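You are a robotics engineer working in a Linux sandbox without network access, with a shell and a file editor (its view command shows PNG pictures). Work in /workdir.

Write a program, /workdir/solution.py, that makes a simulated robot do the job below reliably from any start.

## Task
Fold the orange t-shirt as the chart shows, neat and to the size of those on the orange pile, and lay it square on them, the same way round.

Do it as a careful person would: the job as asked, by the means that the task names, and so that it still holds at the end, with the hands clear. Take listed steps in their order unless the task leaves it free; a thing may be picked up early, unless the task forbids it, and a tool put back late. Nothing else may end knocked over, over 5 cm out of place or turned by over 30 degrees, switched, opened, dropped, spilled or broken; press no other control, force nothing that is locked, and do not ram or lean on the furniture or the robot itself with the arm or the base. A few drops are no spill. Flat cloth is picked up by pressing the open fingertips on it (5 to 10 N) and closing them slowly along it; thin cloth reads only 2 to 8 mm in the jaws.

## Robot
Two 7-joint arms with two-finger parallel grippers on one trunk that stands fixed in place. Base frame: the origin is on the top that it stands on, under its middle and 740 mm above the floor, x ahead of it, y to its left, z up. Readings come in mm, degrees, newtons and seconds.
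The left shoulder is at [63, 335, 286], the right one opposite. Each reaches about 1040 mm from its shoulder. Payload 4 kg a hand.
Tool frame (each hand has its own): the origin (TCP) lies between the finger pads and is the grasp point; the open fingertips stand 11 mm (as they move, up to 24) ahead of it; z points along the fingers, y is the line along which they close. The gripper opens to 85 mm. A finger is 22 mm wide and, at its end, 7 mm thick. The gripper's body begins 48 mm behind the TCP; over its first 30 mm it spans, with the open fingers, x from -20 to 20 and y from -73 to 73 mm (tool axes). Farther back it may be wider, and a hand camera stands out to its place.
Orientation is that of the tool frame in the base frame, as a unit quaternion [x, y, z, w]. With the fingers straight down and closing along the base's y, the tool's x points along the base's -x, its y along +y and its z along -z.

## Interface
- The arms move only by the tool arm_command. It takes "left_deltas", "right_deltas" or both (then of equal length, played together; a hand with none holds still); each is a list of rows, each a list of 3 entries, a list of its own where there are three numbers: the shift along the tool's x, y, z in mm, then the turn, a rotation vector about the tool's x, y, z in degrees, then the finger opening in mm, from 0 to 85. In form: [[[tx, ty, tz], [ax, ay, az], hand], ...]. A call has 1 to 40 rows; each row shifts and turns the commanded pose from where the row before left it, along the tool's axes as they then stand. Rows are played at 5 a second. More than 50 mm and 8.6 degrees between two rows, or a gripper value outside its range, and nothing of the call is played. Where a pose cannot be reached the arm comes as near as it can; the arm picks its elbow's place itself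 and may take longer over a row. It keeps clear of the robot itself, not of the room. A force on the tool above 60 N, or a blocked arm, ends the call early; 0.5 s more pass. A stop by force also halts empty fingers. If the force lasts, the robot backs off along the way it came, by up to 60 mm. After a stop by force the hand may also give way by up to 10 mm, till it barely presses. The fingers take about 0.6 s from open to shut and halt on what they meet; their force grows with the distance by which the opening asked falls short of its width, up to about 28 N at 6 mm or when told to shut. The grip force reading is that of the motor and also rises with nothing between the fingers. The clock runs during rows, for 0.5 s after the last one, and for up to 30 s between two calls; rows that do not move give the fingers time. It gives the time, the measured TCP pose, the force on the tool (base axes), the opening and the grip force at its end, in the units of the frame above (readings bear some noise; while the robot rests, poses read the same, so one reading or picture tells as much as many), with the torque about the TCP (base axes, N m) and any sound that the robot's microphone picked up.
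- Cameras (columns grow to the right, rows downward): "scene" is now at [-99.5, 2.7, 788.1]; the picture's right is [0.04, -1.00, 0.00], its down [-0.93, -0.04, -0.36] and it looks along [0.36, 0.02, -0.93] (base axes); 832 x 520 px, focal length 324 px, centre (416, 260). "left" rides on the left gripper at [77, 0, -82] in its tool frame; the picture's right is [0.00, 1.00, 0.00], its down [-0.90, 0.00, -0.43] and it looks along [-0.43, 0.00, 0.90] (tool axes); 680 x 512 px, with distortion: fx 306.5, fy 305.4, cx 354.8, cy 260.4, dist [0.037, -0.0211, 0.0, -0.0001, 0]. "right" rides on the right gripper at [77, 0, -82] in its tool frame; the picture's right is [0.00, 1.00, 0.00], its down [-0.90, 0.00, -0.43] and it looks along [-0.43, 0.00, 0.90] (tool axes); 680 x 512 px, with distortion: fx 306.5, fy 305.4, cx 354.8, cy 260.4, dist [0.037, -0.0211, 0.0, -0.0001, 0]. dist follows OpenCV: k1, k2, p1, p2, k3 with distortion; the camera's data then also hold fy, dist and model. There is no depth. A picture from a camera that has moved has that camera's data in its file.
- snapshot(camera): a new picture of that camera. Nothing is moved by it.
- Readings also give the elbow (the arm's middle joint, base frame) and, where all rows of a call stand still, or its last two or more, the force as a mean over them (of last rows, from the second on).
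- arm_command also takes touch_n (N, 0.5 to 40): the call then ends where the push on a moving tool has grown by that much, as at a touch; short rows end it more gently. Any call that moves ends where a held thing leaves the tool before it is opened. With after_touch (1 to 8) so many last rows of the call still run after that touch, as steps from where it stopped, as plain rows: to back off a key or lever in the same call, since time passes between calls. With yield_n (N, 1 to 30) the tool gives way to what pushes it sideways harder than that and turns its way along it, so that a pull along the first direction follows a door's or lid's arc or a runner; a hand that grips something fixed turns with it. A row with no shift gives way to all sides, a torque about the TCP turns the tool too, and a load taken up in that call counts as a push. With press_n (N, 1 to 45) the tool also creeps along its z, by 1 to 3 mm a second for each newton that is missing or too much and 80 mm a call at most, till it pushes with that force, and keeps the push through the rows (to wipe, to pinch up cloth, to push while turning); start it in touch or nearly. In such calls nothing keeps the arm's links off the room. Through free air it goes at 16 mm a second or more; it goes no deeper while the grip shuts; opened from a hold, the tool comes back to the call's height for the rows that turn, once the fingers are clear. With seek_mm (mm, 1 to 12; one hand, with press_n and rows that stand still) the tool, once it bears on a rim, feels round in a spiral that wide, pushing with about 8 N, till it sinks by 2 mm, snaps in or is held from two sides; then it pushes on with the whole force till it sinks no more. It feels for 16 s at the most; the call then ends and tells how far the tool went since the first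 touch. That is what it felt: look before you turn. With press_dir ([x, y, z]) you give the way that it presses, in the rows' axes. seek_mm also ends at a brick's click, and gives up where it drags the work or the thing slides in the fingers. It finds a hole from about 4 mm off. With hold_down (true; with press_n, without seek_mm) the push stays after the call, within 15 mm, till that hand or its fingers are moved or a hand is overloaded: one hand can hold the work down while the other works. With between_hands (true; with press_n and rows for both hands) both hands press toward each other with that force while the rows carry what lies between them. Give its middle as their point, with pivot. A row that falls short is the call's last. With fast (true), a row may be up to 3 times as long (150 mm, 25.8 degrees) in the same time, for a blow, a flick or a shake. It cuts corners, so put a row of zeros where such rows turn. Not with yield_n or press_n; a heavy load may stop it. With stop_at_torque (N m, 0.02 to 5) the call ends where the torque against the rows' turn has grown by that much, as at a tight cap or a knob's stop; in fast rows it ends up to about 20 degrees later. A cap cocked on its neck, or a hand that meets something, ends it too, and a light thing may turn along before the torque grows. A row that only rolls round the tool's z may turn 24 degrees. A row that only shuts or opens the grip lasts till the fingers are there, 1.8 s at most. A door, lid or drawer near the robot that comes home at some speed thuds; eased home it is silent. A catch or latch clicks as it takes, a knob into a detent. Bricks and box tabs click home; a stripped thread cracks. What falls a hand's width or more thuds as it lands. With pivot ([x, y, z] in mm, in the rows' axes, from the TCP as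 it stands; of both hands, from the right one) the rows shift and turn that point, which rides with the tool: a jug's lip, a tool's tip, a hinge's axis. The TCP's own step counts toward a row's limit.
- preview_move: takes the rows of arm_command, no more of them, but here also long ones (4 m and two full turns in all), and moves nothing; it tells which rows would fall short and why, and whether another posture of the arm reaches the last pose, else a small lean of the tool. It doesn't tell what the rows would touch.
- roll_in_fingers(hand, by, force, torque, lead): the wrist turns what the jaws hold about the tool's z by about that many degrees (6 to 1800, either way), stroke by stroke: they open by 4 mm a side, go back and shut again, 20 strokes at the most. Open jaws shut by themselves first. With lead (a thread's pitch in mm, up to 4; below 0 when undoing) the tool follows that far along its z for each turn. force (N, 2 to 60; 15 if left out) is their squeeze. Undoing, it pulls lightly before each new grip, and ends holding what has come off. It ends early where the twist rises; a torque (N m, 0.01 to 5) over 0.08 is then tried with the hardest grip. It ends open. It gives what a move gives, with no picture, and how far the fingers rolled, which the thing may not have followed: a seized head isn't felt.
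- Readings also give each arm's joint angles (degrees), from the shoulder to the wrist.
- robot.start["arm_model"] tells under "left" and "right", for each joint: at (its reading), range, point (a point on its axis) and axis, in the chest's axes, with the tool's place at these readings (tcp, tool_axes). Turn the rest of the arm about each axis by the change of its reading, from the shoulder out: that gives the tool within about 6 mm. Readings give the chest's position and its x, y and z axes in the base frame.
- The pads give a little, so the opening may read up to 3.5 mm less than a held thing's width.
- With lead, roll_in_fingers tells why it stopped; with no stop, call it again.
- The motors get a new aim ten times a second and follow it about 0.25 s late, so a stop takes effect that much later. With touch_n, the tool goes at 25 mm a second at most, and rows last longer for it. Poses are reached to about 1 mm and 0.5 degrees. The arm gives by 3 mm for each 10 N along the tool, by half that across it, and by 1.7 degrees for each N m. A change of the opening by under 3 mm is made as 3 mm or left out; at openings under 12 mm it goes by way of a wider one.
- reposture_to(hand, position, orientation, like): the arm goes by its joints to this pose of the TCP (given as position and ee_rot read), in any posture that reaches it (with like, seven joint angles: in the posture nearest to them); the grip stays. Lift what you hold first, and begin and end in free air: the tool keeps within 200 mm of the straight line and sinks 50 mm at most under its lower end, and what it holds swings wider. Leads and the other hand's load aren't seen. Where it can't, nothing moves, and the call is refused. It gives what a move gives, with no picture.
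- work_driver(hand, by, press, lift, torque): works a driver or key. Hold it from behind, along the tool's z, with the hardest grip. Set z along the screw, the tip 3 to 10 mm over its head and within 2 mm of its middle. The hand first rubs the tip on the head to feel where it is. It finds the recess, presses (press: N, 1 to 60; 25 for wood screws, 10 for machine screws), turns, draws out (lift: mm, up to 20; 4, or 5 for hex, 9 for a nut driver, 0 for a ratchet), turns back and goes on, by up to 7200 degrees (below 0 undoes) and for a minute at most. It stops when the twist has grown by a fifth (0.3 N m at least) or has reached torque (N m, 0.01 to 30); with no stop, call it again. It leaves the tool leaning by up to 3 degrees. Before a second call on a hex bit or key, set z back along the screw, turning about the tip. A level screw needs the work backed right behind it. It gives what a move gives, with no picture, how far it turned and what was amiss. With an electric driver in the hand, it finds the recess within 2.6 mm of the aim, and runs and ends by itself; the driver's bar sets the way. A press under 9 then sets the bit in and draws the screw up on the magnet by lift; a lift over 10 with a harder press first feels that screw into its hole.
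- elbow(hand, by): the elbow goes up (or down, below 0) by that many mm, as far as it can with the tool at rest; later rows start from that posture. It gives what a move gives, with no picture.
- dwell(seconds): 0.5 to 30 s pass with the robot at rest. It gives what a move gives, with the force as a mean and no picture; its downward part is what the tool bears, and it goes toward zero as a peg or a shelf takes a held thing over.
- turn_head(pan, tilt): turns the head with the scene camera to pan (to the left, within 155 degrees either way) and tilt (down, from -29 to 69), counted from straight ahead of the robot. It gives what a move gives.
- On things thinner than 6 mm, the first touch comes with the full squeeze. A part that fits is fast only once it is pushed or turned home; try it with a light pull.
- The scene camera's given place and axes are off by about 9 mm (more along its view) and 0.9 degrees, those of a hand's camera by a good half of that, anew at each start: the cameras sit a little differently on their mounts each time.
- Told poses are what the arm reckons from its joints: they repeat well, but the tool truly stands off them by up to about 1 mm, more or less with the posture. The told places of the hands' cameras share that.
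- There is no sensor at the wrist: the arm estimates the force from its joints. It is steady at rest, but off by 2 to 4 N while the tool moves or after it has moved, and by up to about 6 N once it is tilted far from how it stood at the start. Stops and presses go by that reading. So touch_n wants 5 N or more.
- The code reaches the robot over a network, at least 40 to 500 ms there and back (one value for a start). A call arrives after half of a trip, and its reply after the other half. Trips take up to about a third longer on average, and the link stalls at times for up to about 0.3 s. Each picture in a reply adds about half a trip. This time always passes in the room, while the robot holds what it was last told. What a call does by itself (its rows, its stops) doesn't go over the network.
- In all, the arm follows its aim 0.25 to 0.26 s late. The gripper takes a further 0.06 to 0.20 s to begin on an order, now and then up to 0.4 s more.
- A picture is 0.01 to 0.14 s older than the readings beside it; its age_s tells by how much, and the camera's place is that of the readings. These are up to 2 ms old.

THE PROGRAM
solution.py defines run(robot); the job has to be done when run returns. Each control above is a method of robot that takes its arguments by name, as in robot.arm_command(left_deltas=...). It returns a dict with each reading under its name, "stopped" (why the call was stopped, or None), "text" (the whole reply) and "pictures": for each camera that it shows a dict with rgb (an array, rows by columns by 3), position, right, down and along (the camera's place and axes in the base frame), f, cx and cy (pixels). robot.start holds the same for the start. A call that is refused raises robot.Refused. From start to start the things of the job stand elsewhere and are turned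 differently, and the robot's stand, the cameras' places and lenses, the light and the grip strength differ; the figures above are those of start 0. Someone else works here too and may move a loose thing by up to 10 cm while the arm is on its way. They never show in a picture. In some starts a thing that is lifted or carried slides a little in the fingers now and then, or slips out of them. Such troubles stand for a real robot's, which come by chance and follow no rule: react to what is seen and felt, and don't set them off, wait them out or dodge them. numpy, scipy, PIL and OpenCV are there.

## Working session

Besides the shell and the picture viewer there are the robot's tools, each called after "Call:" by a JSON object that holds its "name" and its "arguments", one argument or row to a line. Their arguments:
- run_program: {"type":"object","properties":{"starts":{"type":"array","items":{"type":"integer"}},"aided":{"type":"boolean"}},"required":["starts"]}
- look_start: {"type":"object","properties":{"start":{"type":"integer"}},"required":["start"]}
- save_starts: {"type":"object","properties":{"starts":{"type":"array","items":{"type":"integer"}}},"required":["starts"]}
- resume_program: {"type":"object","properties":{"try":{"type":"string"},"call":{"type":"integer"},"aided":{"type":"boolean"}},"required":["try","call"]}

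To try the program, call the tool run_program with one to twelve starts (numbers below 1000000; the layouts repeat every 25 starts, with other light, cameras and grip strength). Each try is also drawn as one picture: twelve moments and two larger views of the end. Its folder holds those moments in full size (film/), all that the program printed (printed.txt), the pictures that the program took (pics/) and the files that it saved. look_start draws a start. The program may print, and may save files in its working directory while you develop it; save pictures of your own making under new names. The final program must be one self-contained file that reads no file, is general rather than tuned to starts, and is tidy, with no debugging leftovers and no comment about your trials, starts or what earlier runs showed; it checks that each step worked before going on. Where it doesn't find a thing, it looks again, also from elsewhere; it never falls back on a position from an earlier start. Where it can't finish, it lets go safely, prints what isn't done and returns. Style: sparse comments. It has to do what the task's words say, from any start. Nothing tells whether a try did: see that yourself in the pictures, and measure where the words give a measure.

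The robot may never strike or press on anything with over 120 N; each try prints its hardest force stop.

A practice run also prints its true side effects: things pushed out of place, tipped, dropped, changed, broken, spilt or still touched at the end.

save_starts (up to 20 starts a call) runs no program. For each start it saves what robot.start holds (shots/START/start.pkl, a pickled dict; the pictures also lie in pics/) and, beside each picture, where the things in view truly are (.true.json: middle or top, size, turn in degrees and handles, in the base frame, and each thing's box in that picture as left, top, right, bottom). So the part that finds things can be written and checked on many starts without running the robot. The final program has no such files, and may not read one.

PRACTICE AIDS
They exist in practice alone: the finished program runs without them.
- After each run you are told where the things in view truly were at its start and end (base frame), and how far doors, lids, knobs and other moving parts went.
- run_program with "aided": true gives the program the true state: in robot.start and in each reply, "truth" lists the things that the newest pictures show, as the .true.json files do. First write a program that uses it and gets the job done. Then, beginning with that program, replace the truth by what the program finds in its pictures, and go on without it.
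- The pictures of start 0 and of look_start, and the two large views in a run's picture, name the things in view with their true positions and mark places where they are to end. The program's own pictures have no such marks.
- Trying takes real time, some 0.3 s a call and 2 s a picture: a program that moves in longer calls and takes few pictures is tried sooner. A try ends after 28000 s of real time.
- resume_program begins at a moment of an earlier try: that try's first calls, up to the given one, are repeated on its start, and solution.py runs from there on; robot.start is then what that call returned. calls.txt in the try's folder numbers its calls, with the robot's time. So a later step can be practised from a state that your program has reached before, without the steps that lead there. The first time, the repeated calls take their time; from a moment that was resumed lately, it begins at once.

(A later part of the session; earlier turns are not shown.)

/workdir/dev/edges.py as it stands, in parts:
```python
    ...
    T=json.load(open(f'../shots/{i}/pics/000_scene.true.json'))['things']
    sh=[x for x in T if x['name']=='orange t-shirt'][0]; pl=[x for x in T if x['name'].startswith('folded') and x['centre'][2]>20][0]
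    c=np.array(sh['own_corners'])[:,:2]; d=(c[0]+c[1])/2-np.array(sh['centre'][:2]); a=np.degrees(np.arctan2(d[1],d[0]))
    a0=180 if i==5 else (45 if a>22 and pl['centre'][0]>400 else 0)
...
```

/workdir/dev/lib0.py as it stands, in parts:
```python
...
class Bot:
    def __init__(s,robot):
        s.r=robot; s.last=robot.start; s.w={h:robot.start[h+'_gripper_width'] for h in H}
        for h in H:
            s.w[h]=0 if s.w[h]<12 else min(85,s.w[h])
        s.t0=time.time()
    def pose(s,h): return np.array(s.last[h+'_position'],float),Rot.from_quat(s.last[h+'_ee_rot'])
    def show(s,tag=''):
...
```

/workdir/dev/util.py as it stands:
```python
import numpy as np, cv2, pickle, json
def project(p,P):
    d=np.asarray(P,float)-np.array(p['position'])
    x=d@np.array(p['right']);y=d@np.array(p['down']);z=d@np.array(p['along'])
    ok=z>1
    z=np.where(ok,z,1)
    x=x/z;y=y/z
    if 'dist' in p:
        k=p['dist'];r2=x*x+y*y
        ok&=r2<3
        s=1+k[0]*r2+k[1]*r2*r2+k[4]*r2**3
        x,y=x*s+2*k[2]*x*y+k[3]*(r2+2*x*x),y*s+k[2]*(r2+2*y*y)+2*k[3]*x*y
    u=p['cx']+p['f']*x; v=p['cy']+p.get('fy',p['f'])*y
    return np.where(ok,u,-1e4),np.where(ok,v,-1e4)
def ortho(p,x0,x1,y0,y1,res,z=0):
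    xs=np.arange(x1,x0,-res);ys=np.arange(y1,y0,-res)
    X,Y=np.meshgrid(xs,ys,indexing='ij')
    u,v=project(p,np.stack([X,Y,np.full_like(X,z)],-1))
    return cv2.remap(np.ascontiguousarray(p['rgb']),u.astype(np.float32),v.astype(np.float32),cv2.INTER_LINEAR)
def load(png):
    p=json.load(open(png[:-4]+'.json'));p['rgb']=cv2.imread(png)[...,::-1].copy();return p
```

View /workdir/pics/t.png

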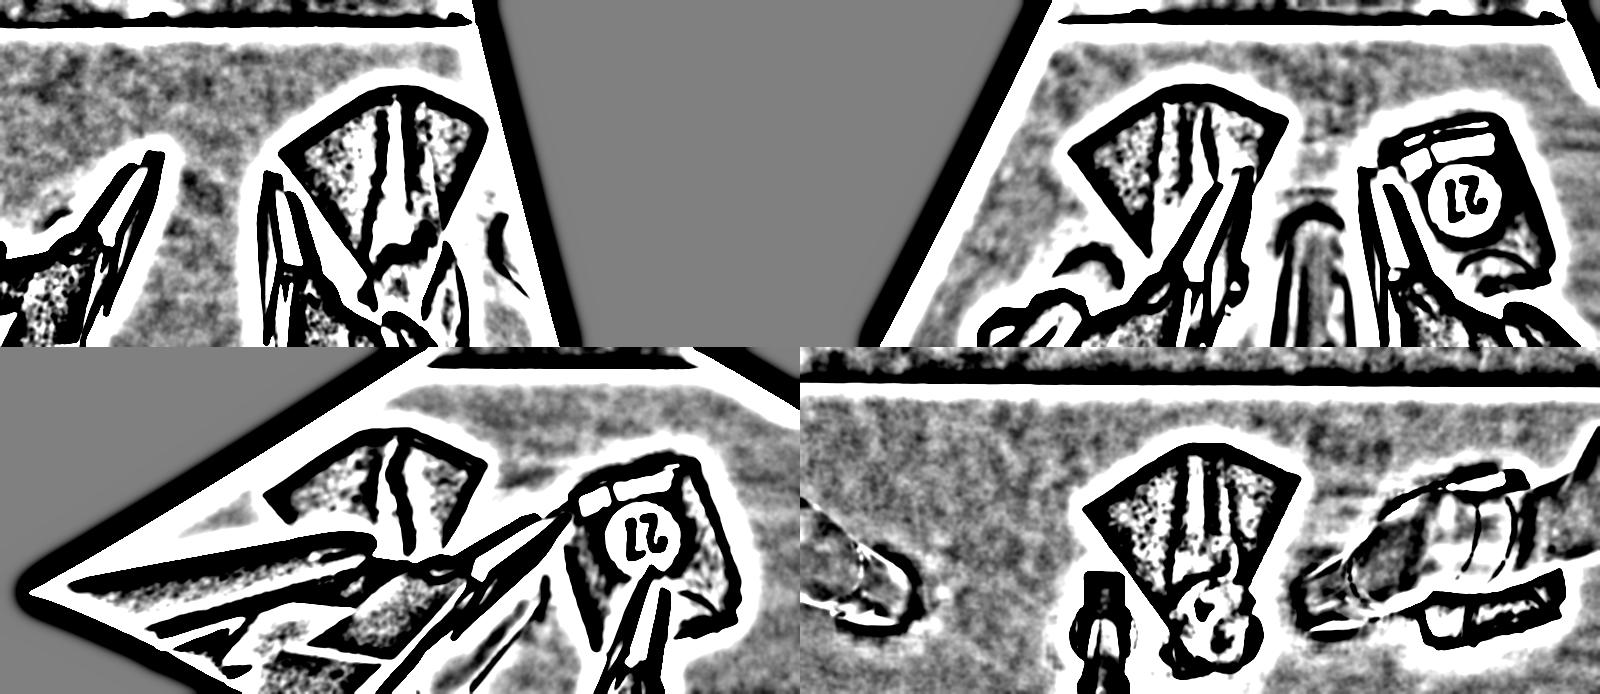

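```bash
cd /workdir; cut -c1-150 runs/008_start2/log.txt | sed -n '3,5p;10,13p'; cd dev; cat > t.py <<'EOF'
from util import *
from scipy.optimize import least_squares
ims=[]
for f,box in [('007_left',(360,220,470,350)),('005_right',(60,350,200,480)),('012_scene',(370,290,470,420))]:
    p=load(f'../runs/005_start0/pics/{f}.png'); im=cv2.resize(p['rgb'][...,::-1],None,fx=4,fy=4,interpolation=cv2.INTER_CUBIC)
    def line(a,b,c):
        u,v=project(p,np.array([a,b],float)); cv2.line(im,(int(u[0]*4),int(v[0]*4)),(int(u[1]*4),int(v[1]*4)),c,1)
    for z,c in ((0,(0,255,0)),(40,(0,255,255))):
        for a in np.arange(0,6.3,.3): line((50*np.cos(a),50*np.sin(a),z),(50*np.cos(a+.3),50*np.sin(a+.3),z),c)
    for z,c in ((100,(0,0,255)),(140,(255,0,255))):
        line((70,25,z),(70,-25,z),c); line((70,25,z),(-100,25,z),c); line((70,-25,z),(-100,-25,z),c)
    line((-100,0,0),(-100,0,700),(255,255,0))
    ims.append(cv2.resize(im[box[1]*4:box[3]*4,box[0]*4:box[2]*4],(480,520)))
cv2.imwrite('../pics/t.png',np.hstack(ims))
EOF
python3 t.py
```

```text
go t=7.2 real=11 None [329.8, -62.6, 27.6] F[0.5, -1.2, 0.5] w40.4 g0.0 | [283.0, -345.7, 29.1] F[0.8, 0.4, 0.6] w40.4 g0.1
pinch t=14.4 real=86 None [330.8, -64.3, 26.1] F[0.8, -2.3, 6.8] w2.3 g10.7 | [282.7, -344.7, 26.5] F[0.9, 0.3, 6.4] w3.6 g7.5
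go t=16.1 real=102 None [331.4, -61.7, 245.1] F[0.9, -0.3, -3.1] w2.3 g10.7 | [282.2, -345.1, 247.5] F[-0.3, 0.1, -1.3] w3.2 g7.2
go t=31.8 real=195 None [183.2, 120.1, 28.2] F[0.0, 0.0, 1.1] w40.4 g0.0 | [184.3, -147.1, 29.2] F[-0.7, 1.3, 1.8] w39.6 g0.1
pinch t=39.2 real=257 None [184.2, 119.5, 26.5] F[1.3, -0.2, 8.4] w3.6 g11.6 | [184.7, -146.8, 26.9] F[-1.1, 0.4, 7.0] w3.6 g8.8
go t=40.8 real=273 None [181.9, 121.2, 197.3] F[0.4, -1.4, -0.3] w3.6 g11.2 | [183.9, -148.2, 197.1] F[-0.5, 0.3, -1.5] w3.6 g10.0
go t=43.2 real=300 None [328.2, 143.8, 560.0] F[0.2, -7.4, -0.4] w3.6 g11.5 | [328.9, -145.3, 560.9] F[-0.5, 6.1, -0.4] w4.0 g11.0
```

View /workdir/pics/t.png

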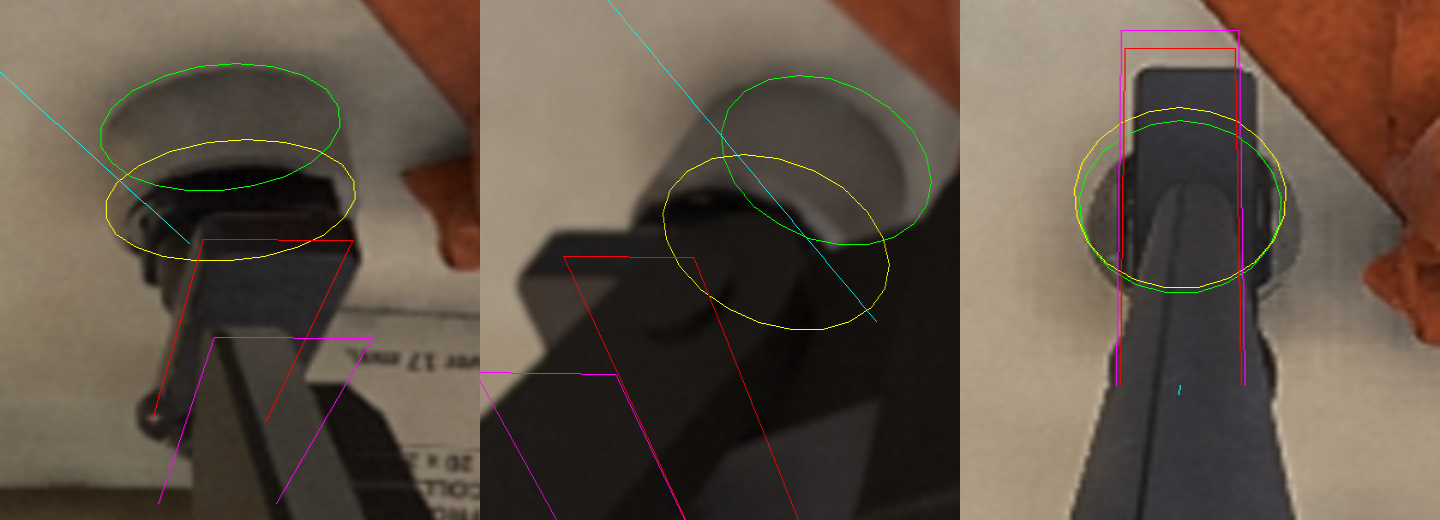

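```bash
cd /workdir; cat > dev/motion.py <<'EOF'
import cv2
import numpy as np
from scipy import ndimage
from scipy.optimize import least_squares
from scipy.spatial.transform import Rotation

HANDS = ("left", "right")
SHOULDER = {"left": np.array([60., 330., 286.]), "right": np.array([60., -330., 286.])}
UPPER_ARM, FOREARM, WRIST_TO_TIP, TCP_TO_TIP = 421., 314., 333., 23.
# Spheres (x, y, z from the fingertips, radius) in tool axes.
HAND_BALLS = np.array([
    [0, 0, -22, 24], [0, 30, -68, 30], [0, -30, -68, 30], [0, 0, -120, 44], [77, 0, -105, 24],
    [0, 0, -170, 45], [52, 0, -198, 40], [0, 0, -255, 46], [0, 0, -333, 54]], float)
ARM_RADII = np.r_[HAND_BALLS[:, 3], 46, 46, 48, 56, 52, 52, 54]
# Capsules (end, end, radius): the two arm columns, then the camera post.
TRUNK = [((60, 330, 0), (60, 330, 286), 54), ((60, -330, 0), (60, -330, 286), 54),
         ((0, 0, 0), (0, 0, 25), 52), ((0, 0, 85), (45, 0, 85), 32),
         ((0, 0, 100), (-140, 0, 740), 30), ((-120, 0, 780), (-120, 0, 800), 80)]


class Failed(Exception):
    """A step did not work."""


def vec(*a):
    return np.array(a, float)


def unit(v):
    return np.asarray(v, float) / max(np.linalg.norm(v), 1e-9)


def way(degrees):
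    return np.stack([np.cos(np.radians(degrees)), np.sin(np.radians(degrees))], -1)


def angle(v):
    return np.degrees(np.arctan2(v[..., 1], v[..., 0]))


def wrap(degrees):
    return (degrees + 180) % 360 - 180


def left_of(v):
    return vec(-v[1], v[0])


# ---------------------------------------------------------------- arm model
# A hand pose is [x, y, z of the fingertips, yaw, lean x, lean y]; at zero lean the fingers
# point down, and they close across the yaw's direction.

def tool_axes(pose):
    flat = pose.reshape(-1, 6)
    lean = Rotation.from_rotvec(np.radians(np.c_[flat[:, 5], -flat[:, 4], 0 * flat[:, 4]]))
    c, s = way(flat[:, 3]).T
    upright = np.stack([-c, -s, 0 * c, -s, c, 0 * c, 0 * c, 0 * c, 0 * c - 1], -1).reshape(-1, 3, 3)
    return (lean.as_matrix() @ upright).reshape(pose.shape[:-1] + (3, 3))


def arm_shape(hand, pose):
    """Spheres along the arm, and by how much it oversteps its joint ranges."""
    axes = tool_axes(pose)
    balls = pose[..., None, :3] + HAND_BALLS[:, :3] @ np.swapaxes(axes, -1, -2)
    wrist, shoulder = balls[..., -1, :], SHOULDER[hand]
    reach = wrist - shoulder
    span = np.linalg.norm(reach, axis=-1, keepdims=True)
    ahead = reach / span
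    up = vec(0, 0, 1) - ahead * ahead[..., 2:]
    up /= np.linalg.norm(up, axis=-1, keepdims=True)
    held = span.clip(150, 734)
    along = (held ** 2 + UPPER_ARM ** 2 - FOREARM ** 2) / (2 * held)
    elbow = shoulder + along * ahead + np.sqrt((UPPER_ARM ** 2 - along ** 2).clip(0)) * up
    bend = np.degrees(np.arccos((((wrist - elbow) / FOREARM) * axes[..., 2]).sum(-1).clip(-1, 1)))
    roll = pose[..., 3] - heading(hand, wrist) - 180
    over = np.stack([252 - span[..., 0], span[..., 0] - 712, 3 * (bend - 106), 2 * (abs(roll) - 150),
                     130 - np.linalg.norm(reach[..., :2], axis=-1)], -1)
    links = [wrist + (elbow - wrist) * k for k in (.25, .5, .75, 1)]
    links += [elbow + (shoulder - elbow) * k for k in (.22, .44, .66)]
    return np.concatenate([balls, np.stack(links, -2)], -2), over


def heading(hand, point):
    inward = -30 if hand == "left" else 30
    return wrap(angle(point[..., :2] - SHOULDER[hand][:2]) - inward) + inward


def capsule_gap(balls, radii, capsules):
    a, b = (np.array([c[i] for c in capsules], float) for i in (0, 1))
    d = balls[..., None, :] - a
    k = ((d * (b - a)).sum(-1) / ((b - a) ** 2).sum(-1)).clip(0, 1)
    gap = np.linalg.norm(d - k[..., None] * (b - a), axis=-1) - radii[:, None] - [c[2] for c in capsules]
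    return gap.reshape(balls.shape[:-2] + (-1,))


def arm_strain(hand, pose, obstacles):
    balls, over = arm_shape(hand, pose)
    n = len(HAND_BALLS) + 2
    near = 14 - capsule_gap(balls[..., :n, :], ARM_RADII[:n], TRUNK + obstacles)
    low = 8 + ARM_RADII[3:n] - balls[..., 3:n, 2]
    return balls, np.concatenate([over, near, low], -1).clip(0)


def pair_strain(a, b):
    gap = np.linalg.norm(a[..., :, None, :] - b[..., None, :, :], axis=-1) - ARM_RADII[:, None] - ARM_RADII
    return (18 - gap).clip(0).reshape(gap.shape[:-2] + (-1,))


def strain(poses, obstacles):
    a, sa = arm_strain("left", poses[..., :6], obstacles)
    b, sb = arm_strain("right", poses[..., 6:], obstacles)
    return np.concatenate([sa, sb, pair_strain(a, b)], -1)


def relax(wish, weight, obstacles):
    """Bends a two-hand path (knots by 12) as little as it takes to be reachable and clear."""
    n = len(wish)
    diff = np.diff(np.eye(n), axis=0)
    smooth = np.kron(diff.T @ diff, np.diag(np.tile([.12, .12, .12, .3, .35, .35], 2) ** 2))
    spring = smooth + np.diag(weight.ravel() ** 2)
    probes = np.r_[np.zeros((1, 12)), .05 * np.eye(12)]

    def cost(x):
        d = (x - wish).ravel()
        return d @ spring @ d + (strain(x[1:], obstacles) ** 2).sum()

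    x, best = wish.copy(), cost(wish)
    for _ in range(25):
        if best < 1e-3:
            break
        r = strain(x[:, None] + probes, obstacles)
        r[0] = 0
        jac = (r[:, 1:] - r[:, :1]) / .05
        hess = spring.copy()
        for i in range(n):
            hess[12 * i:12 * i + 12, 12 * i:12 * i + 12] += jac[i] @ jac[i].T
        grad = spring @ (x - wish).ravel() + (jac @ r[:, 0, :, None]).ravel()
        step = -np.linalg.solve(hess, grad).reshape(n, 12)
        step *= min(1, 40 / max(abs(step).max(), 1e-9))
        trial = next((x + k * step for k in (1, .4, .15, .05) if cost(x + k * step) < best), None)
        if trial is None:
            break
        x, gain, best = trial, best - cost(trial), cost(trial)
        if gain < .003 * best:
            break
    return x, strain(x[1:], obstacles).max()


# ---------------------------------------------------------------- motion

FIXED = vec(30, 30, 30, 30, 30, 30)
ON_TRACK = vec(5, 5, 5, .1, .1, .1)
LOOSE = vec(.06, .06, .08, .03, .05, .05)


class Arms:
    def __init__(self, robot):
        self.robot, self.obstacles = robot, []
        self.pose, self.opening = {}, {}
        self.read(robot.start)
        for h in HANDS:
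            width = robot.start[h + "_gripper_width"]
            self.opening[h] = min(width, 85.) if width > 12 else 0.

    def read(self, reply):
        self.reply = reply
        for h in HANDS:
            rot = Rotation.from_quat(reply[h + "_ee_rot"])
            z = rot.apply([0, 0, 1])
            lean = unit(z[:2]) * np.degrees(np.arccos(np.clip(-z[2], -1, 1)))
            x = (Rotation.from_rotvec(np.radians([-lean[1], lean[0], 0])) * rot).apply([-1, 0, 0])
            tip = reply[h + "_position"] + TCP_TO_TIP * z
            near = self.pose[h][3] if h in self.pose else heading(h, tip) + 180
            self.pose[h] = np.r_[tip, near + wrap(angle(x) - near), lean]

    def send(self, paths, openings=None, **options):
        """Plays a pose a row, for each hand in paths."""
        count = len(next(iter(paths.values())))
        for first in range(0, count, 40):
            deltas = {}
            for h, path in paths.items():
                poses = np.vstack([self.pose[h], path[first:first + 40]])
                axes = tool_axes(poses)
                tcp = poses[:, :3] - TCP_TO_TIP * axes[..., 2]
                back = np.swapaxes(axes[:-1], 1, 2)
                shifts = (back @ np.diff(tcp, axis=0)[..., None])[..., 0]
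                turns = Rotation.from_matrix(back @ axes[1:]).as_rotvec(degrees=True)
                shifts *= np.minimum(1, 49.9 / np.linalg.norm(shifts, axis=1, keepdims=True).clip(1))
                turns *= np.minimum(1, 8.55 / np.linalg.norm(turns, axis=1, keepdims=True).clip(1))
                widths = (openings or {}).get(h, [self.opening[h]] * count)[first:first + 40]
                deltas[h + "_deltas"] = [[s.tolist(), t.tolist(), float(w)] for s, t, w in zip(shifts, turns, widths)]
                self.pose[h], self.opening[h] = poses[-1], widths[-1]
            self.read(self.robot.arm_command(**deltas, **options))
            log_move(self, paths, first)  # DEV
            if self.reply["stopped"]:
                return False
        return True

    def route(self, ways):
        """ways: for each moving hand, a list of (pose, weight); the lists are played in step."""
        wish = [np.r_[self.pose["left"], self.pose["right"]]]
        weight = [np.r_[FIXED, FIXED]]
        last = weight[0]
        for i in range(max(map(len, ways.values()))):
            legs = [ways[h][min(i, len(ways[h]) - 1)] if h in ways else (self.pose[h], FIXED) for h in HANDS]
            goal, hold = np.r_[legs[0][0], legs[1][0]], np.r_[legs[0][1], legs[1][1]]
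            start = wish[-1]
            n = int(np.ceil(max(self.size(goal - start, 70, 25), .01)))
            for k in range(1, n + 1):
                wish.append(start + (goal - start) * k / n)
                weight.append(hold if k == n else np.minimum(hold, last))
            last = hold
        path, worst = relax(np.array(wish), np.array(weight), self.obstacles)
        log_plan(path, worst, self.obstacles)  # DEV
        return path

    @staticmethod
    def size(change, mm, degrees):
        d = change.reshape(2, 6)
        lean = np.linalg.norm(d[:, 4:], axis=1)
        return max(((np.linalg.norm(d[:, :3], axis=1) + .4 * lean) / mm).max(),
                   (np.linalg.norm(d[:, 3:], axis=1) / degrees).max())

    def follow(self, ways, step=46., opening=None):
        path = self.route(ways)
        clock = np.r_[0, np.cumsum([self.size(d, step, 7.8) + 1e-6 for d in np.diff(path, axis=0)])]
        ticks = np.linspace(0, clock[-1], int(np.ceil(clock[-1])) + 1)[1:]
        rows = np.stack([np.interp(ticks, clock, column) for column in path.T], -1)
        paths = {h: rows[:, 6 * i:6 * i + 6] for i, h in enumerate(HANDS) if h in ways}
        done = self.send(paths, {h: [w] * len(rows) for h, w in (opening or {}).items()})
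        return done and all(np.linalg.norm(self.pose[h][:3] - paths[h][-1, :3]) < 12 for h in paths)

    def travel(self, goals, opening=None, hold=FIXED):
        """Empty hands go up, across and down to their goals."""
        ways = {}
        for h, goal in goals.items():
            here = self.pose[h]
            high = max(70., min(here[2], goal[2]))
            rise, over = here.copy(), goal.copy()
            rise[2], over[2] = max(high, here[2]), max(high, goal[2])
            middle = (rise + over) / 2
            middle[2] += min(60., .2 * np.linalg.norm(goal[:2] - here[:2]))
            ways[h] = [(rise, ON_TRACK), (middle, LOOSE), (over, hold), (goal, hold)]
        return self.follow(ways, opening=opening)

    def carry(self, tracks, turns=None, step=32.):
        """Fingertips along tracks (lists of points), turning with the cloth by turns (degrees)."""
        ways = {}
        for h, track in tracks.items():
            turn = turns if turns is not None else np.zeros(len(track))
            lean = self.pose[h][4:]
            ways[h] = [(np.r_[p, self.pose[h][3] + t, lean * (1 - (i + 1) / len(track))], ON_TRACK)
                       for i, (p, t) in enumerate(zip(track, turn))]
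        return self.follow(ways, step)

    def grasp_poses(self, wishes):
        """wishes: hand -> (point, closing direction, tolerance, yaw change to come). Returns poses and cost."""
        options = {}
        for h in HANDS:
            if h not in wishes:
                options[h] = (self.pose[h][None], np.zeros(1))
                continue
            point, closing, tolerance, to_come = wishes[h]
            off, flip, lean = (g.ravel() for g in np.meshgrid(
                np.linspace(-tolerance, tolerance, 7), np.arange(-2, 4) * 180, np.arange(-40, 41, 4)))
            yaw = wrap(closing + 90) + off + flip
            corner = 11 * np.cos(np.radians(lean)) * np.clip(lean / 10, -1, 1)
            poses = np.c_[point[:2] + way(yaw) * corner[:, None], point[2] + 11 * abs(np.sin(np.radians(lean))),
                          yaw, way(yaw) * lean[:, None]]
            roll = yaw + to_come / 2 - heading(h, point) - 180
            cost = (arm_strain(h, poses, self.obstacles)[1] ** 2).sum(-1) + (lean / 4) ** 2 + (off / 8) ** 2
            cost += (roll / 50) ** 2 + ((abs(roll) + abs(to_come) / 2 - 140).clip(0) / 4) ** 2
            cost += ((yaw - self.pose[h][3]) / 90) ** 2
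            keep = np.argsort(cost)[:45]
            options[h] = (poses[keep], cost[keep])
        (a, cost_a), (b, cost_b) = options["left"], options["right"]
        clash = pair_strain(arm_shape("left", a)[0][:, None], arm_shape("right", b)[0][None])
        total = cost_a[:, None] + cost_b + (clash ** 2).sum(-1)
        i, j = np.unravel_index(total.argmin(), total.shape)
        return {h: p for h, p in zip(HANDS, (a[i], b[j])) if h in wishes}, total[i, j]

    def hover(self, poses, bite, height=50.):
        return self.travel({h: p + vec(0, 0, height, 0, 0, 0) for h, p in poses.items()}, {h: bite for h in poses})

    def pinch(self, poses, drift=None, force=7.):
        """Presses the open fingertips on the cloth and closes them; drift moves the hand meanwhile."""
        self.follow({h: [(p + vec(0, 0, 3, 0, 0, 0), FIXED)] for h, p in poses.items()}, 25.)
        shut = vec(0, 0, .33, .67, 1, 1)
        paths = {h: self.pose[h] + np.outer(shut, np.r_[(drift or {}).get(h, (0, 0)), 0, 0, 0, 0]) for h in poses}
        self.send(paths, {h: self.opening[h] * (1 - shut) for h in poses}, press_n=force)

    def open(self, hands, width, drift=None):
        paths = {h: (self.pose[h] + np.r_[(drift or {}).get(h, (0, 0)), 0, 0, 0, 0])[None].repeat(2, 0) for h in hands}
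        self.send(paths, {h: [width] * 2 for h in hands})
EOF
cat > dev/devlog.py <<'EOF'
import time as _time
_T0=_time.time()
def log(*a):
    with open('log.txt','a') as f: print(*a,file=f)
def log_move(arms,paths,first):
    l=arms.reply; o=f"t={l['time']:.1f} r={_time.time()-_T0:.0f} {l['stopped'] or ''}"
    for h in paths:
        want=paths[h][first:first+40][-1]; e=arms.pose[h]-want
        o+=f" | {h[0]} {np.round(arms.pose[h]).astype(int).tolist()} e{np.linalg.norm(e[:3]):.0f}/{np.linalg.norm(e[3:]):.0f} F{np.round(l[h+'_ft_force']).astype(int).tolist()} w{l[h+'_gripper_width']} g{l[h+'_finger_force']:.0f}"
        if np.linalg.norm(e[:3])>8 or np.linalg.norm(e[3:])>5: o+=f" !!SHORT q{np.round(l[h+'_joint angles']).astype(int).tolist()}"
    log(o.replace(', ',','))
    if l['stopped'] or '!!' in o: log('   TEXT',[x for x in l['text'].split('\n') if not x.startswith(('left_','right_','chest','head','time','left j','right j'))])
def log_plan(path,worst,obst):
    if worst>8:
        s=strain(path[1:],obst); i,j=np.unravel_index(s.argmax(),s.shape); m=(s.shape[1]-256)//2
        what=f'pair {divmod(j-2*m,16)}' if j>=2*m else ('L','R')[j//m]+(' '+['near','far','bend','roll','axis'][j%m] if j%m<5 else f' ball/cap {divmod(j%m-5,6+len(obst))}')
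        log(f'   plan strain {worst:.0f} knot {i+1}/{len(path)-1} {what} at',np.round(path[i+1]).astype(int).tolist())
def truth(reply,name='orange t-shirt'):
    for x in reply.get('truth') or []:
        if x['name']==name: return x
def log_truth(tag,reply):
    x=truth(reply)
    if x: log('##',tag,f"t={reply.get('time')}",np.int32(x['own_corners']).tolist(),np.int32(x['neck']).tolist(),'top',x['top_z'],'c',np.int32(x['corners']).tolist())
EOF
cat > dev/mock.py <<'EOF'
import numpy as np, pickle, copy
from scipy.spatial.transform import Rotation as R
class Mock:
    class Refused(Exception): pass
    def __init__(s,i):
        import json
        s.start=pickle.load(open(f'/workdir/shots/{i}/start.pkl','rb')); s.start['truth']=json.load(open(f'/workdir/shots/{i}/pics/000_scene.true.json'))['things']
        s.s=dict(s.start); s.s['text']=''
    def arm_command(s,left_deltas=None,right_deltas=None,**k):
        s.s=dict(s.s); n=0
        if left_deltas and right_deltas: assert len(left_deltas)==len(right_deltas)
        for h,rows in (('left',left_deltas),('right',right_deltas)):
            if not rows: continue
            n=len(rows); assert 1<=n<=40
            p=np.array(s.s[h+'_position']); r=R.from_quat(s.s[h+'_ee_rot'])
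            for t,a,w in rows:
                assert np.linalg.norm(t)<=50 and np.linalg.norm(a)<=8.6 and 0<=w<=85
                p=p+r.apply(t); r=r*R.from_rotvec(a,degrees=True)
            s.s[h+'_position']=p.tolist(); s.s[h+'_ee_rot']=r.as_quat().tolist(); s.s[h+'_gripper_width']=max(w,3)
        s.s['time']+=n*.2+.6
        return s.s
    def snapshot(s,camera): return s.s
    def turn_head(s,**k): return s.s
    def dwell(s,**k): return s.s
EOF
```

```text
(no output)
```

```bash
cd /workdir; ls; ls dev; wc -l dev/*.py; cat dev/motion.py
```

```text
dev
pics
runs
shots
solution.py
start0
devlog.py
e1.py
e2.py
e3.py
e4.py
e5.py
edges.py
foot.py
layouts.json
lib0.py
maps.py
mock.py
mont.py
motion.py
orth.py
t.py
util.py
   23 dev/devlog.py
   17 dev/e1.py
   26 dev/e2.py
   30 dev/e3.py
   16 dev/e4.py
   42 dev/e5.py
   22 dev/edges.py
   37 dev/foot.py
  104 dev/lib0.py
   11 dev/maps.py
   24 dev/mock.py
   11 dev/mont.py
  294 dev/motion.py
   14 dev/orth.py
   14 dev/t.py
   21 dev/util.py
  706 total
import cv2
import numpy as np
from scipy import ndimage
from scipy.optimize import least_squares
from scipy.spatial.transform import Rotation

HANDS = ("left", "right")
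SHOULDER = {"left": np.array([60., 330., 286.]), "right": np.array([60., -330., 286.])}
UPPER_ARM, FOREARM, WRIST_TO_TIP, TCP_TO_TIP = 421., 314., 333., 23.
# Spheres (x, y, z from the fingertips, radius) in tool axes.
HAND_BALLS = np.array([
    [0, 0, -22, 24], [0, 30, -68, 30], [0, -30, -68, 30], [0, 0, -120, 44], [77, 0, -105, 24],
    [0, 0, -170, 45], [52, 0, -198, 40], [0, 0, -255, 46], [0, 0, -333, 54]], float)
ARM_RADII = np.r_[HAND_BALLS[:, 3], 46, 46, 48, 56, 52, 52, 54]
# Capsules (end, end, radius): the two arm columns, then the camera post.
TRUNK = [((60, 330, 0), (60, 330, 286), 54), ((60, -330, 0), (60, -330, 286), 54),
         ((0, 0, 0), (0, 0, 25), 52), ((0, 0, 85), (45, 0, 85), 32),
         ((0, 0, 100), (-140, 0, 740), 30), ((-120, 0, 780), (-120, 0, 800), 80)]


class Failed(Exception):
    """A step did not work."""


def vec(*a):
    return np.array(a, float)


def unit(v):
    return np.asarray(v, float) / max(np.linalg.norm(v), 1e-9)


def way(degrees):
    return np.stack([np.cos(np.radians(degrees)), np.sin(np.radians(degrees))], -1)


def angle(v):
    return np.degrees(np.arctan2(v[..., 1], v[..., 0]))


def wrap(degrees):
    return (degrees + 180) % 360 - 180


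def left_of(v):
    return vec(-v[1], v[0])


# ---------------------------------------------------------------- arm model
# A hand pose is [x, y, z of the fingertips, yaw, lean x, lean y]; at zero lean the fingers
# point down, and they close across the yaw's direction.

def tool_axes(pose):
    flat = pose.reshape(-1, 6)
    lean = Rotation.from_rotvec(np.radians(np.c_[flat[:, 5], -flat[:, 4], 0 * flat[:, 4]]))
    c, s = way(flat[:, 3]).T
    upright = np.stack([-c, -s, 0 * c, -s, c, 0 * c, 0 * c, 0 * c, 0 * c - 1], -1).reshape(-1, 3, 3)
    return (lean.as_matrix() @ upright).reshape(pose.shape[:-1] + (3, 3))


def arm_shape(hand, pose):
    """Spheres along the arm, and by how much it oversteps its joint ranges."""
    axes = tool_axes(pose)
    balls = pose[..., None, :3] + HAND_BALLS[:, :3] @ np.swapaxes(axes, -1, -2)
    wrist, shoulder = balls[..., -1, :], SHOULDER[hand]
    reach = wrist - shoulder
    span = np.linalg.norm(reach, axis=-1, keepdims=True)
    ahead = reach / span
    up = vec(0, 0, 1) - ahead * ahead[..., 2:]
    up /= np.linalg.norm(up, axis=-1, keepdims=True)
    held = span.clip(150, 734)
    along = (held ** 2 + UPPER_ARM ** 2 - FOREARM ** 2) / (2 * held)
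    elbow = shoulder + along * ahead + np.sqrt((UPPER_ARM ** 2 - along ** 2).clip(0)) * up
    bend = np.degrees(np.arccos((((wrist - elbow) / FOREARM) * axes[..., 2]).sum(-1).clip(-1, 1)))
    roll = pose[..., 3] - heading(hand, wrist) - 180
    over = np.stack([252 - span[..., 0], span[..., 0] - 712, 3 * (bend - 106), 2 * (abs(roll) - 150),
                     130 - np.linalg.norm(reach[..., :2], axis=-1)], -1)
    links = [wrist + (elbow - wrist) * k for k in (.25, .5, .75, 1)]
    links += [elbow + (shoulder - elbow) * k for k in (.22, .44, .66)]
    return np.concatenate([balls, np.stack(links, -2)], -2), over


def heading(hand, point):
    inward = -30 if hand == "left" else 30
    return wrap(angle(point[..., :2] - SHOULDER[hand][:2]) - inward) + inward


def capsule_gap(balls, radii, capsules):
    a, b = (np.array([c[i] for c in capsules], float) for i in (0, 1))
    d = balls[..., None, :] - a
    k = ((d * (b - a)).sum(-1) / ((b - a) ** 2).sum(-1)).clip(0, 1)
    gap = np.linalg.norm(d - k[..., None] * (b - a), axis=-1) - radii[:, None] - [c[2] for c in capsules]
    return gap.reshape(balls.shape[:-2] + (-1,))


def arm_strain(hand, pose, obstacles):
    balls, over = arm_shape(hand, pose)
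    n = len(HAND_BALLS) + 2
    near = 14 - capsule_gap(balls[..., :n, :], ARM_RADII[:n], TRUNK + obstacles)
    low = 8 + ARM_RADII[3:n] - balls[..., 3:n, 2]
    return balls, np.concatenate([over, near, low], -1).clip(0)


def pair_strain(a, b):
    gap = np.linalg.norm(a[..., :, None, :] - b[..., None, :, :], axis=-1) - ARM_RADII[:, None] - ARM_RADII
    return (18 - gap).clip(0).reshape(gap.shape[:-2] + (-1,))


def strain(poses, obstacles):
    a, sa = arm_strain("left", poses[..., :6], obstacles)
    b, sb = arm_strain("right", poses[..., 6:], obstacles)
    return np.concatenate([sa, sb, pair_strain(a, b)], -1)


def relax(wish, weight, obstacles):
    """Bends a two-hand path (knots by 12) as little as it takes to be reachable and clear."""
    n = len(wish)
    diff = np.diff(np.eye(n), axis=0)
    smooth = np.kron(diff.T @ diff, np.diag(np.tile([.12, .12, .12, .3, .35, .35], 2) ** 2))
    spring = smooth + np.diag(weight.ravel() ** 2)
    probes = np.r_[np.zeros((1, 12)), .05 * np.eye(12)]

    def cost(x):
        d = (x - wish).ravel()
        return d @ spring @ d + (strain(x[1:], obstacles) ** 2).sum()

    x, best = wish.copy(), cost(wish)
    for _ in range(25):
        if best < 1e-3:
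            break
        r = strain(x[:, None] + probes, obstacles)
        r[0] = 0
        jac = (r[:, 1:] - r[:, :1]) / .05
        hess = spring.copy()
        for i in range(n):
            hess[12 * i:12 * i + 12, 12 * i:12 * i + 12] += jac[i] @ jac[i].T
        grad = spring @ (x - wish).ravel() + (jac @ r[:, 0, :, None]).ravel()
        step = -np.linalg.solve(hess, grad).reshape(n, 12)
        step *= min(1, 40 / max(abs(step).max(), 1e-9))
        trial = next((x + k * step for k in (1, .4, .15, .05) if cost(x + k * step) < best), None)
        if trial is None:
            break
        x, gain, best = trial, best - cost(trial), cost(trial)
        if gain < .003 * best:
            break
    return x, strain(x[1:], obstacles).max()


# ---------------------------------------------------------------- motion

FIXED = vec(30, 30, 30, 30, 30, 30)
ON_TRACK = vec(5, 5, 5, .1, .1, .1)
LOOSE = vec(.06, .06, .08, .03, .05, .05)


class Arms:
    def __init__(self, robot):
        self.robot, self.obstacles = robot, []
        self.pose, self.opening = {}, {}
        self.read(robot.start)
        for h in HANDS:
            width = robot.start[h + "_gripper_width"]
            self.opening[h] = min(width, 85.) if width > 12 else 0.

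    def read(self, reply):
        self.reply = reply
        for h in HANDS:
            rot = Rotation.from_quat(reply[h + "_ee_rot"])
            z = rot.apply([0, 0, 1])
            lean = unit(z[:2]) * np.degrees(np.arccos(np.clip(-z[2], -1, 1)))
            x = (Rotation.from_rotvec(np.radians([-lean[1], lean[0], 0])) * rot).apply([-1, 0, 0])
            tip = reply[h + "_position"] + TCP_TO_TIP * z
            near = self.pose[h][3] if h in self.pose else heading(h, tip) + 180
            self.pose[h] = np.r_[tip, near + wrap(angle(x) - near), lean]

    def send(self, paths, openings=None, **options):
        """Plays a pose a row, for each hand in paths."""
        count = len(next(iter(paths.values())))
        for first in range(0, count, 40):
            deltas = {}
            for h, path in paths.items():
                poses = np.vstack([self.pose[h], path[first:first + 40]])
                axes = tool_axes(poses)
                tcp = poses[:, :3] - TCP_TO_TIP * axes[..., 2]
                back = np.swapaxes(axes[:-1], 1, 2)
                shifts = (back @ np.diff(tcp, axis=0)[..., None])[..., 0]
                turns = Rotation.from_matrix(back @ axes[1:]).as_rotvec(degrees=True)
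                shifts *= np.minimum(1, 49.9 / np.linalg.norm(shifts, axis=1, keepdims=True).clip(1))
                turns *= np.minimum(1, 8.55 / np.linalg.norm(turns, axis=1, keepdims=True).clip(1))
                widths = (openings or {}).get(h, [self.opening[h]] * count)[first:first + 40]
                deltas[h + "_deltas"] = [[s.tolist(), t.tolist(), float(w)] for s, t, w in zip(shifts, turns, widths)]
                self.pose[h], self.opening[h] = poses[-1], widths[-1]
            self.read(self.robot.arm_command(**deltas, **options))
            log_move(self, paths, first)  # DEV
            if self.reply["stopped"]:
                return False
        return True

    def route(self, ways):
        """ways: for each moving hand, a list of (pose, weight); the lists are played in step."""
        wish = [np.r_[self.pose["left"], self.pose["right"]]]
        weight = [np.r_[FIXED, FIXED]]
        last = weight[0]
        for i in range(max(map(len, ways.values()))):
            legs = [ways[h][min(i, len(ways[h]) - 1)] if h in ways else (self.pose[h], FIXED) for h in HANDS]
            goal, hold = np.r_[legs[0][0], legs[1][0]], np.r_[legs[0][1], legs[1][1]]
            start = wish[-1]
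            n = int(np.ceil(max(self.size(goal - start, 70, 25), .01)))
            for k in range(1, n + 1):
                wish.append(start + (goal - start) * k / n)
                weight.append(hold if k == n else np.minimum(hold, last))
            last = hold
        path, worst = relax(np.array(wish), np.array(weight), self.obstacles)
        log_plan(path, worst, self.obstacles)  # DEV
        return path

    @staticmethod
    def size(change, mm, degrees):
        d = change.reshape(2, 6)
        lean = np.linalg.norm(d[:, 4:], axis=1)
        return max(((np.linalg.norm(d[:, :3], axis=1) + .4 * lean) / mm).max(),
                   (np.linalg.norm(d[:, 3:], axis=1) / degrees).max())

    def follow(self, ways, step=46., opening=None):
        path = self.route(ways)
        clock = np.r_[0, np.cumsum([self.size(d, step, 7.8) + 1e-6 for d in np.diff(path, axis=0)])]
        ticks = np.linspace(0, clock[-1], int(np.ceil(clock[-1])) + 1)[1:]
        rows = np.stack([np.interp(ticks, clock, column) for column in path.T], -1)
        paths = {h: rows[:, 6 * i:6 * i + 6] for i, h in enumerate(HANDS) if h in ways}
        done = self.send(paths, {h: [w] * len(rows) for h, w in (opening or {}).items()})
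        return done and all(np.linalg.norm(self.pose[h][:3] - paths[h][-1, :3]) < 12 for h in paths)

    def travel(self, goals, opening=None, hold=FIXED):
        """Empty hands go up, across and down to their goals."""
        ways = {}
        for h, goal in goals.items():
            here = self.pose[h]
            high = max(70., min(here[2], goal[2]))
            rise, over = here.copy(), goal.copy()
            rise[2], over[2] = max(high, here[2]), max(high, goal[2])
            middle = (rise + over) / 2
            middle[2] += min(60., .2 * np.linalg.norm(goal[:2] - here[:2]))
            ways[h] = [(rise, ON_TRACK), (middle, LOOSE), (over, hold), (goal, hold)]
        return self.follow(ways, opening=opening)

    def carry(self, tracks, turns=None, step=32.):
        """Fingertips along tracks (lists of points), turning with the cloth by turns (degrees)."""
        ways = {}
        for h, track in tracks.items():
            turn = turns if turns is not None else np.zeros(len(track))
            lean = self.pose[h][4:]
            ways[h] = [(np.r_[p, self.pose[h][3] + t, lean * (1 - (i + 1) / len(track))], ON_TRACK)
                       for i, (p, t) in enumerate(zip(track, turn))]
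        return self.follow(ways, step)

    def grasp_poses(self, wishes):
        """wishes: hand -> (point, closing direction, tolerance, yaw change to come). Returns poses and cost."""
        options = {}
        for h in HANDS:
            if h not in wishes:
                options[h] = (self.pose[h][None], np.zeros(1))
                continue
            point, closing, tolerance, to_come = wishes[h]
            off, flip, lean = (g.ravel() for g in np.meshgrid(
                np.linspace(-tolerance, tolerance, 7), np.arange(-2, 4) * 180, np.arange(-40, 41, 4)))
            yaw = wrap(closing + 90) + off + flip
            corner = 11 * np.cos(np.radians(lean)) * np.clip(lean / 10, -1, 1)
            poses = np.c_[point[:2] + way(yaw) * corner[:, None], point[2] + 11 * abs(np.sin(np.radians(lean))),
                          yaw, way(yaw) * lean[:, None]]
            roll = yaw + to_come / 2 - heading(h, point) - 180
            cost = (arm_strain(h, poses, self.obstacles)[1] ** 2).sum(-1) + (lean / 4) ** 2 + (off / 8) ** 2
            cost += (roll / 50) ** 2 + ((abs(roll) + abs(to_come) / 2 - 140).clip(0) / 4) ** 2
            cost += ((yaw - self.pose[h][3]) / 90) ** 2
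            keep = np.argsort(cost)[:45]
            options[h] = (poses[keep], cost[keep])
        (a, cost_a), (b, cost_b) = options["left"], options["right"]
        clash = pair_strain(arm_shape("left", a)[0][:, None], arm_shape("right", b)[0][None])
        total = cost_a[:, None] + cost_b + (clash ** 2).sum(-1)
        i, j = np.unravel_index(total.argmin(), total.shape)
        return {h: p for h, p in zip(HANDS, (a[i], b[j])) if h in wishes}, total[i, j]

    def hover(self, poses, bite, height=50.):
        return self.travel({h: p + vec(0, 0, height, 0, 0, 0) for h, p in poses.items()}, {h: bite for h in poses})

    def pinch(self, poses, drift=None, force=7.):
        """Presses the open fingertips on the cloth and closes them; drift moves the hand meanwhile."""
        self.follow({h: [(p + vec(0, 0, 3, 0, 0, 0), FIXED)] for h, p in poses.items()}, 25.)
        shut = vec(0, 0, .33, .67, 1, 1)
        paths = {h: self.pose[h] + np.outer(shut, np.r_[(drift or {}).get(h, (0, 0)), 0, 0, 0, 0]) for h in poses}
        self.send(paths, {h: self.opening[h] * (1 - shut) for h in poses}, press_n=force)

    def open(self, hands, width, drift=None):
        paths = {h: (self.pose[h] + np.r_[(drift or {}).get(h, (0, 0)), 0, 0, 0, 0])[None].repeat(2, 0) for h in hands}
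        self.send(paths, {h: [width] * 2 for h in hands})
```

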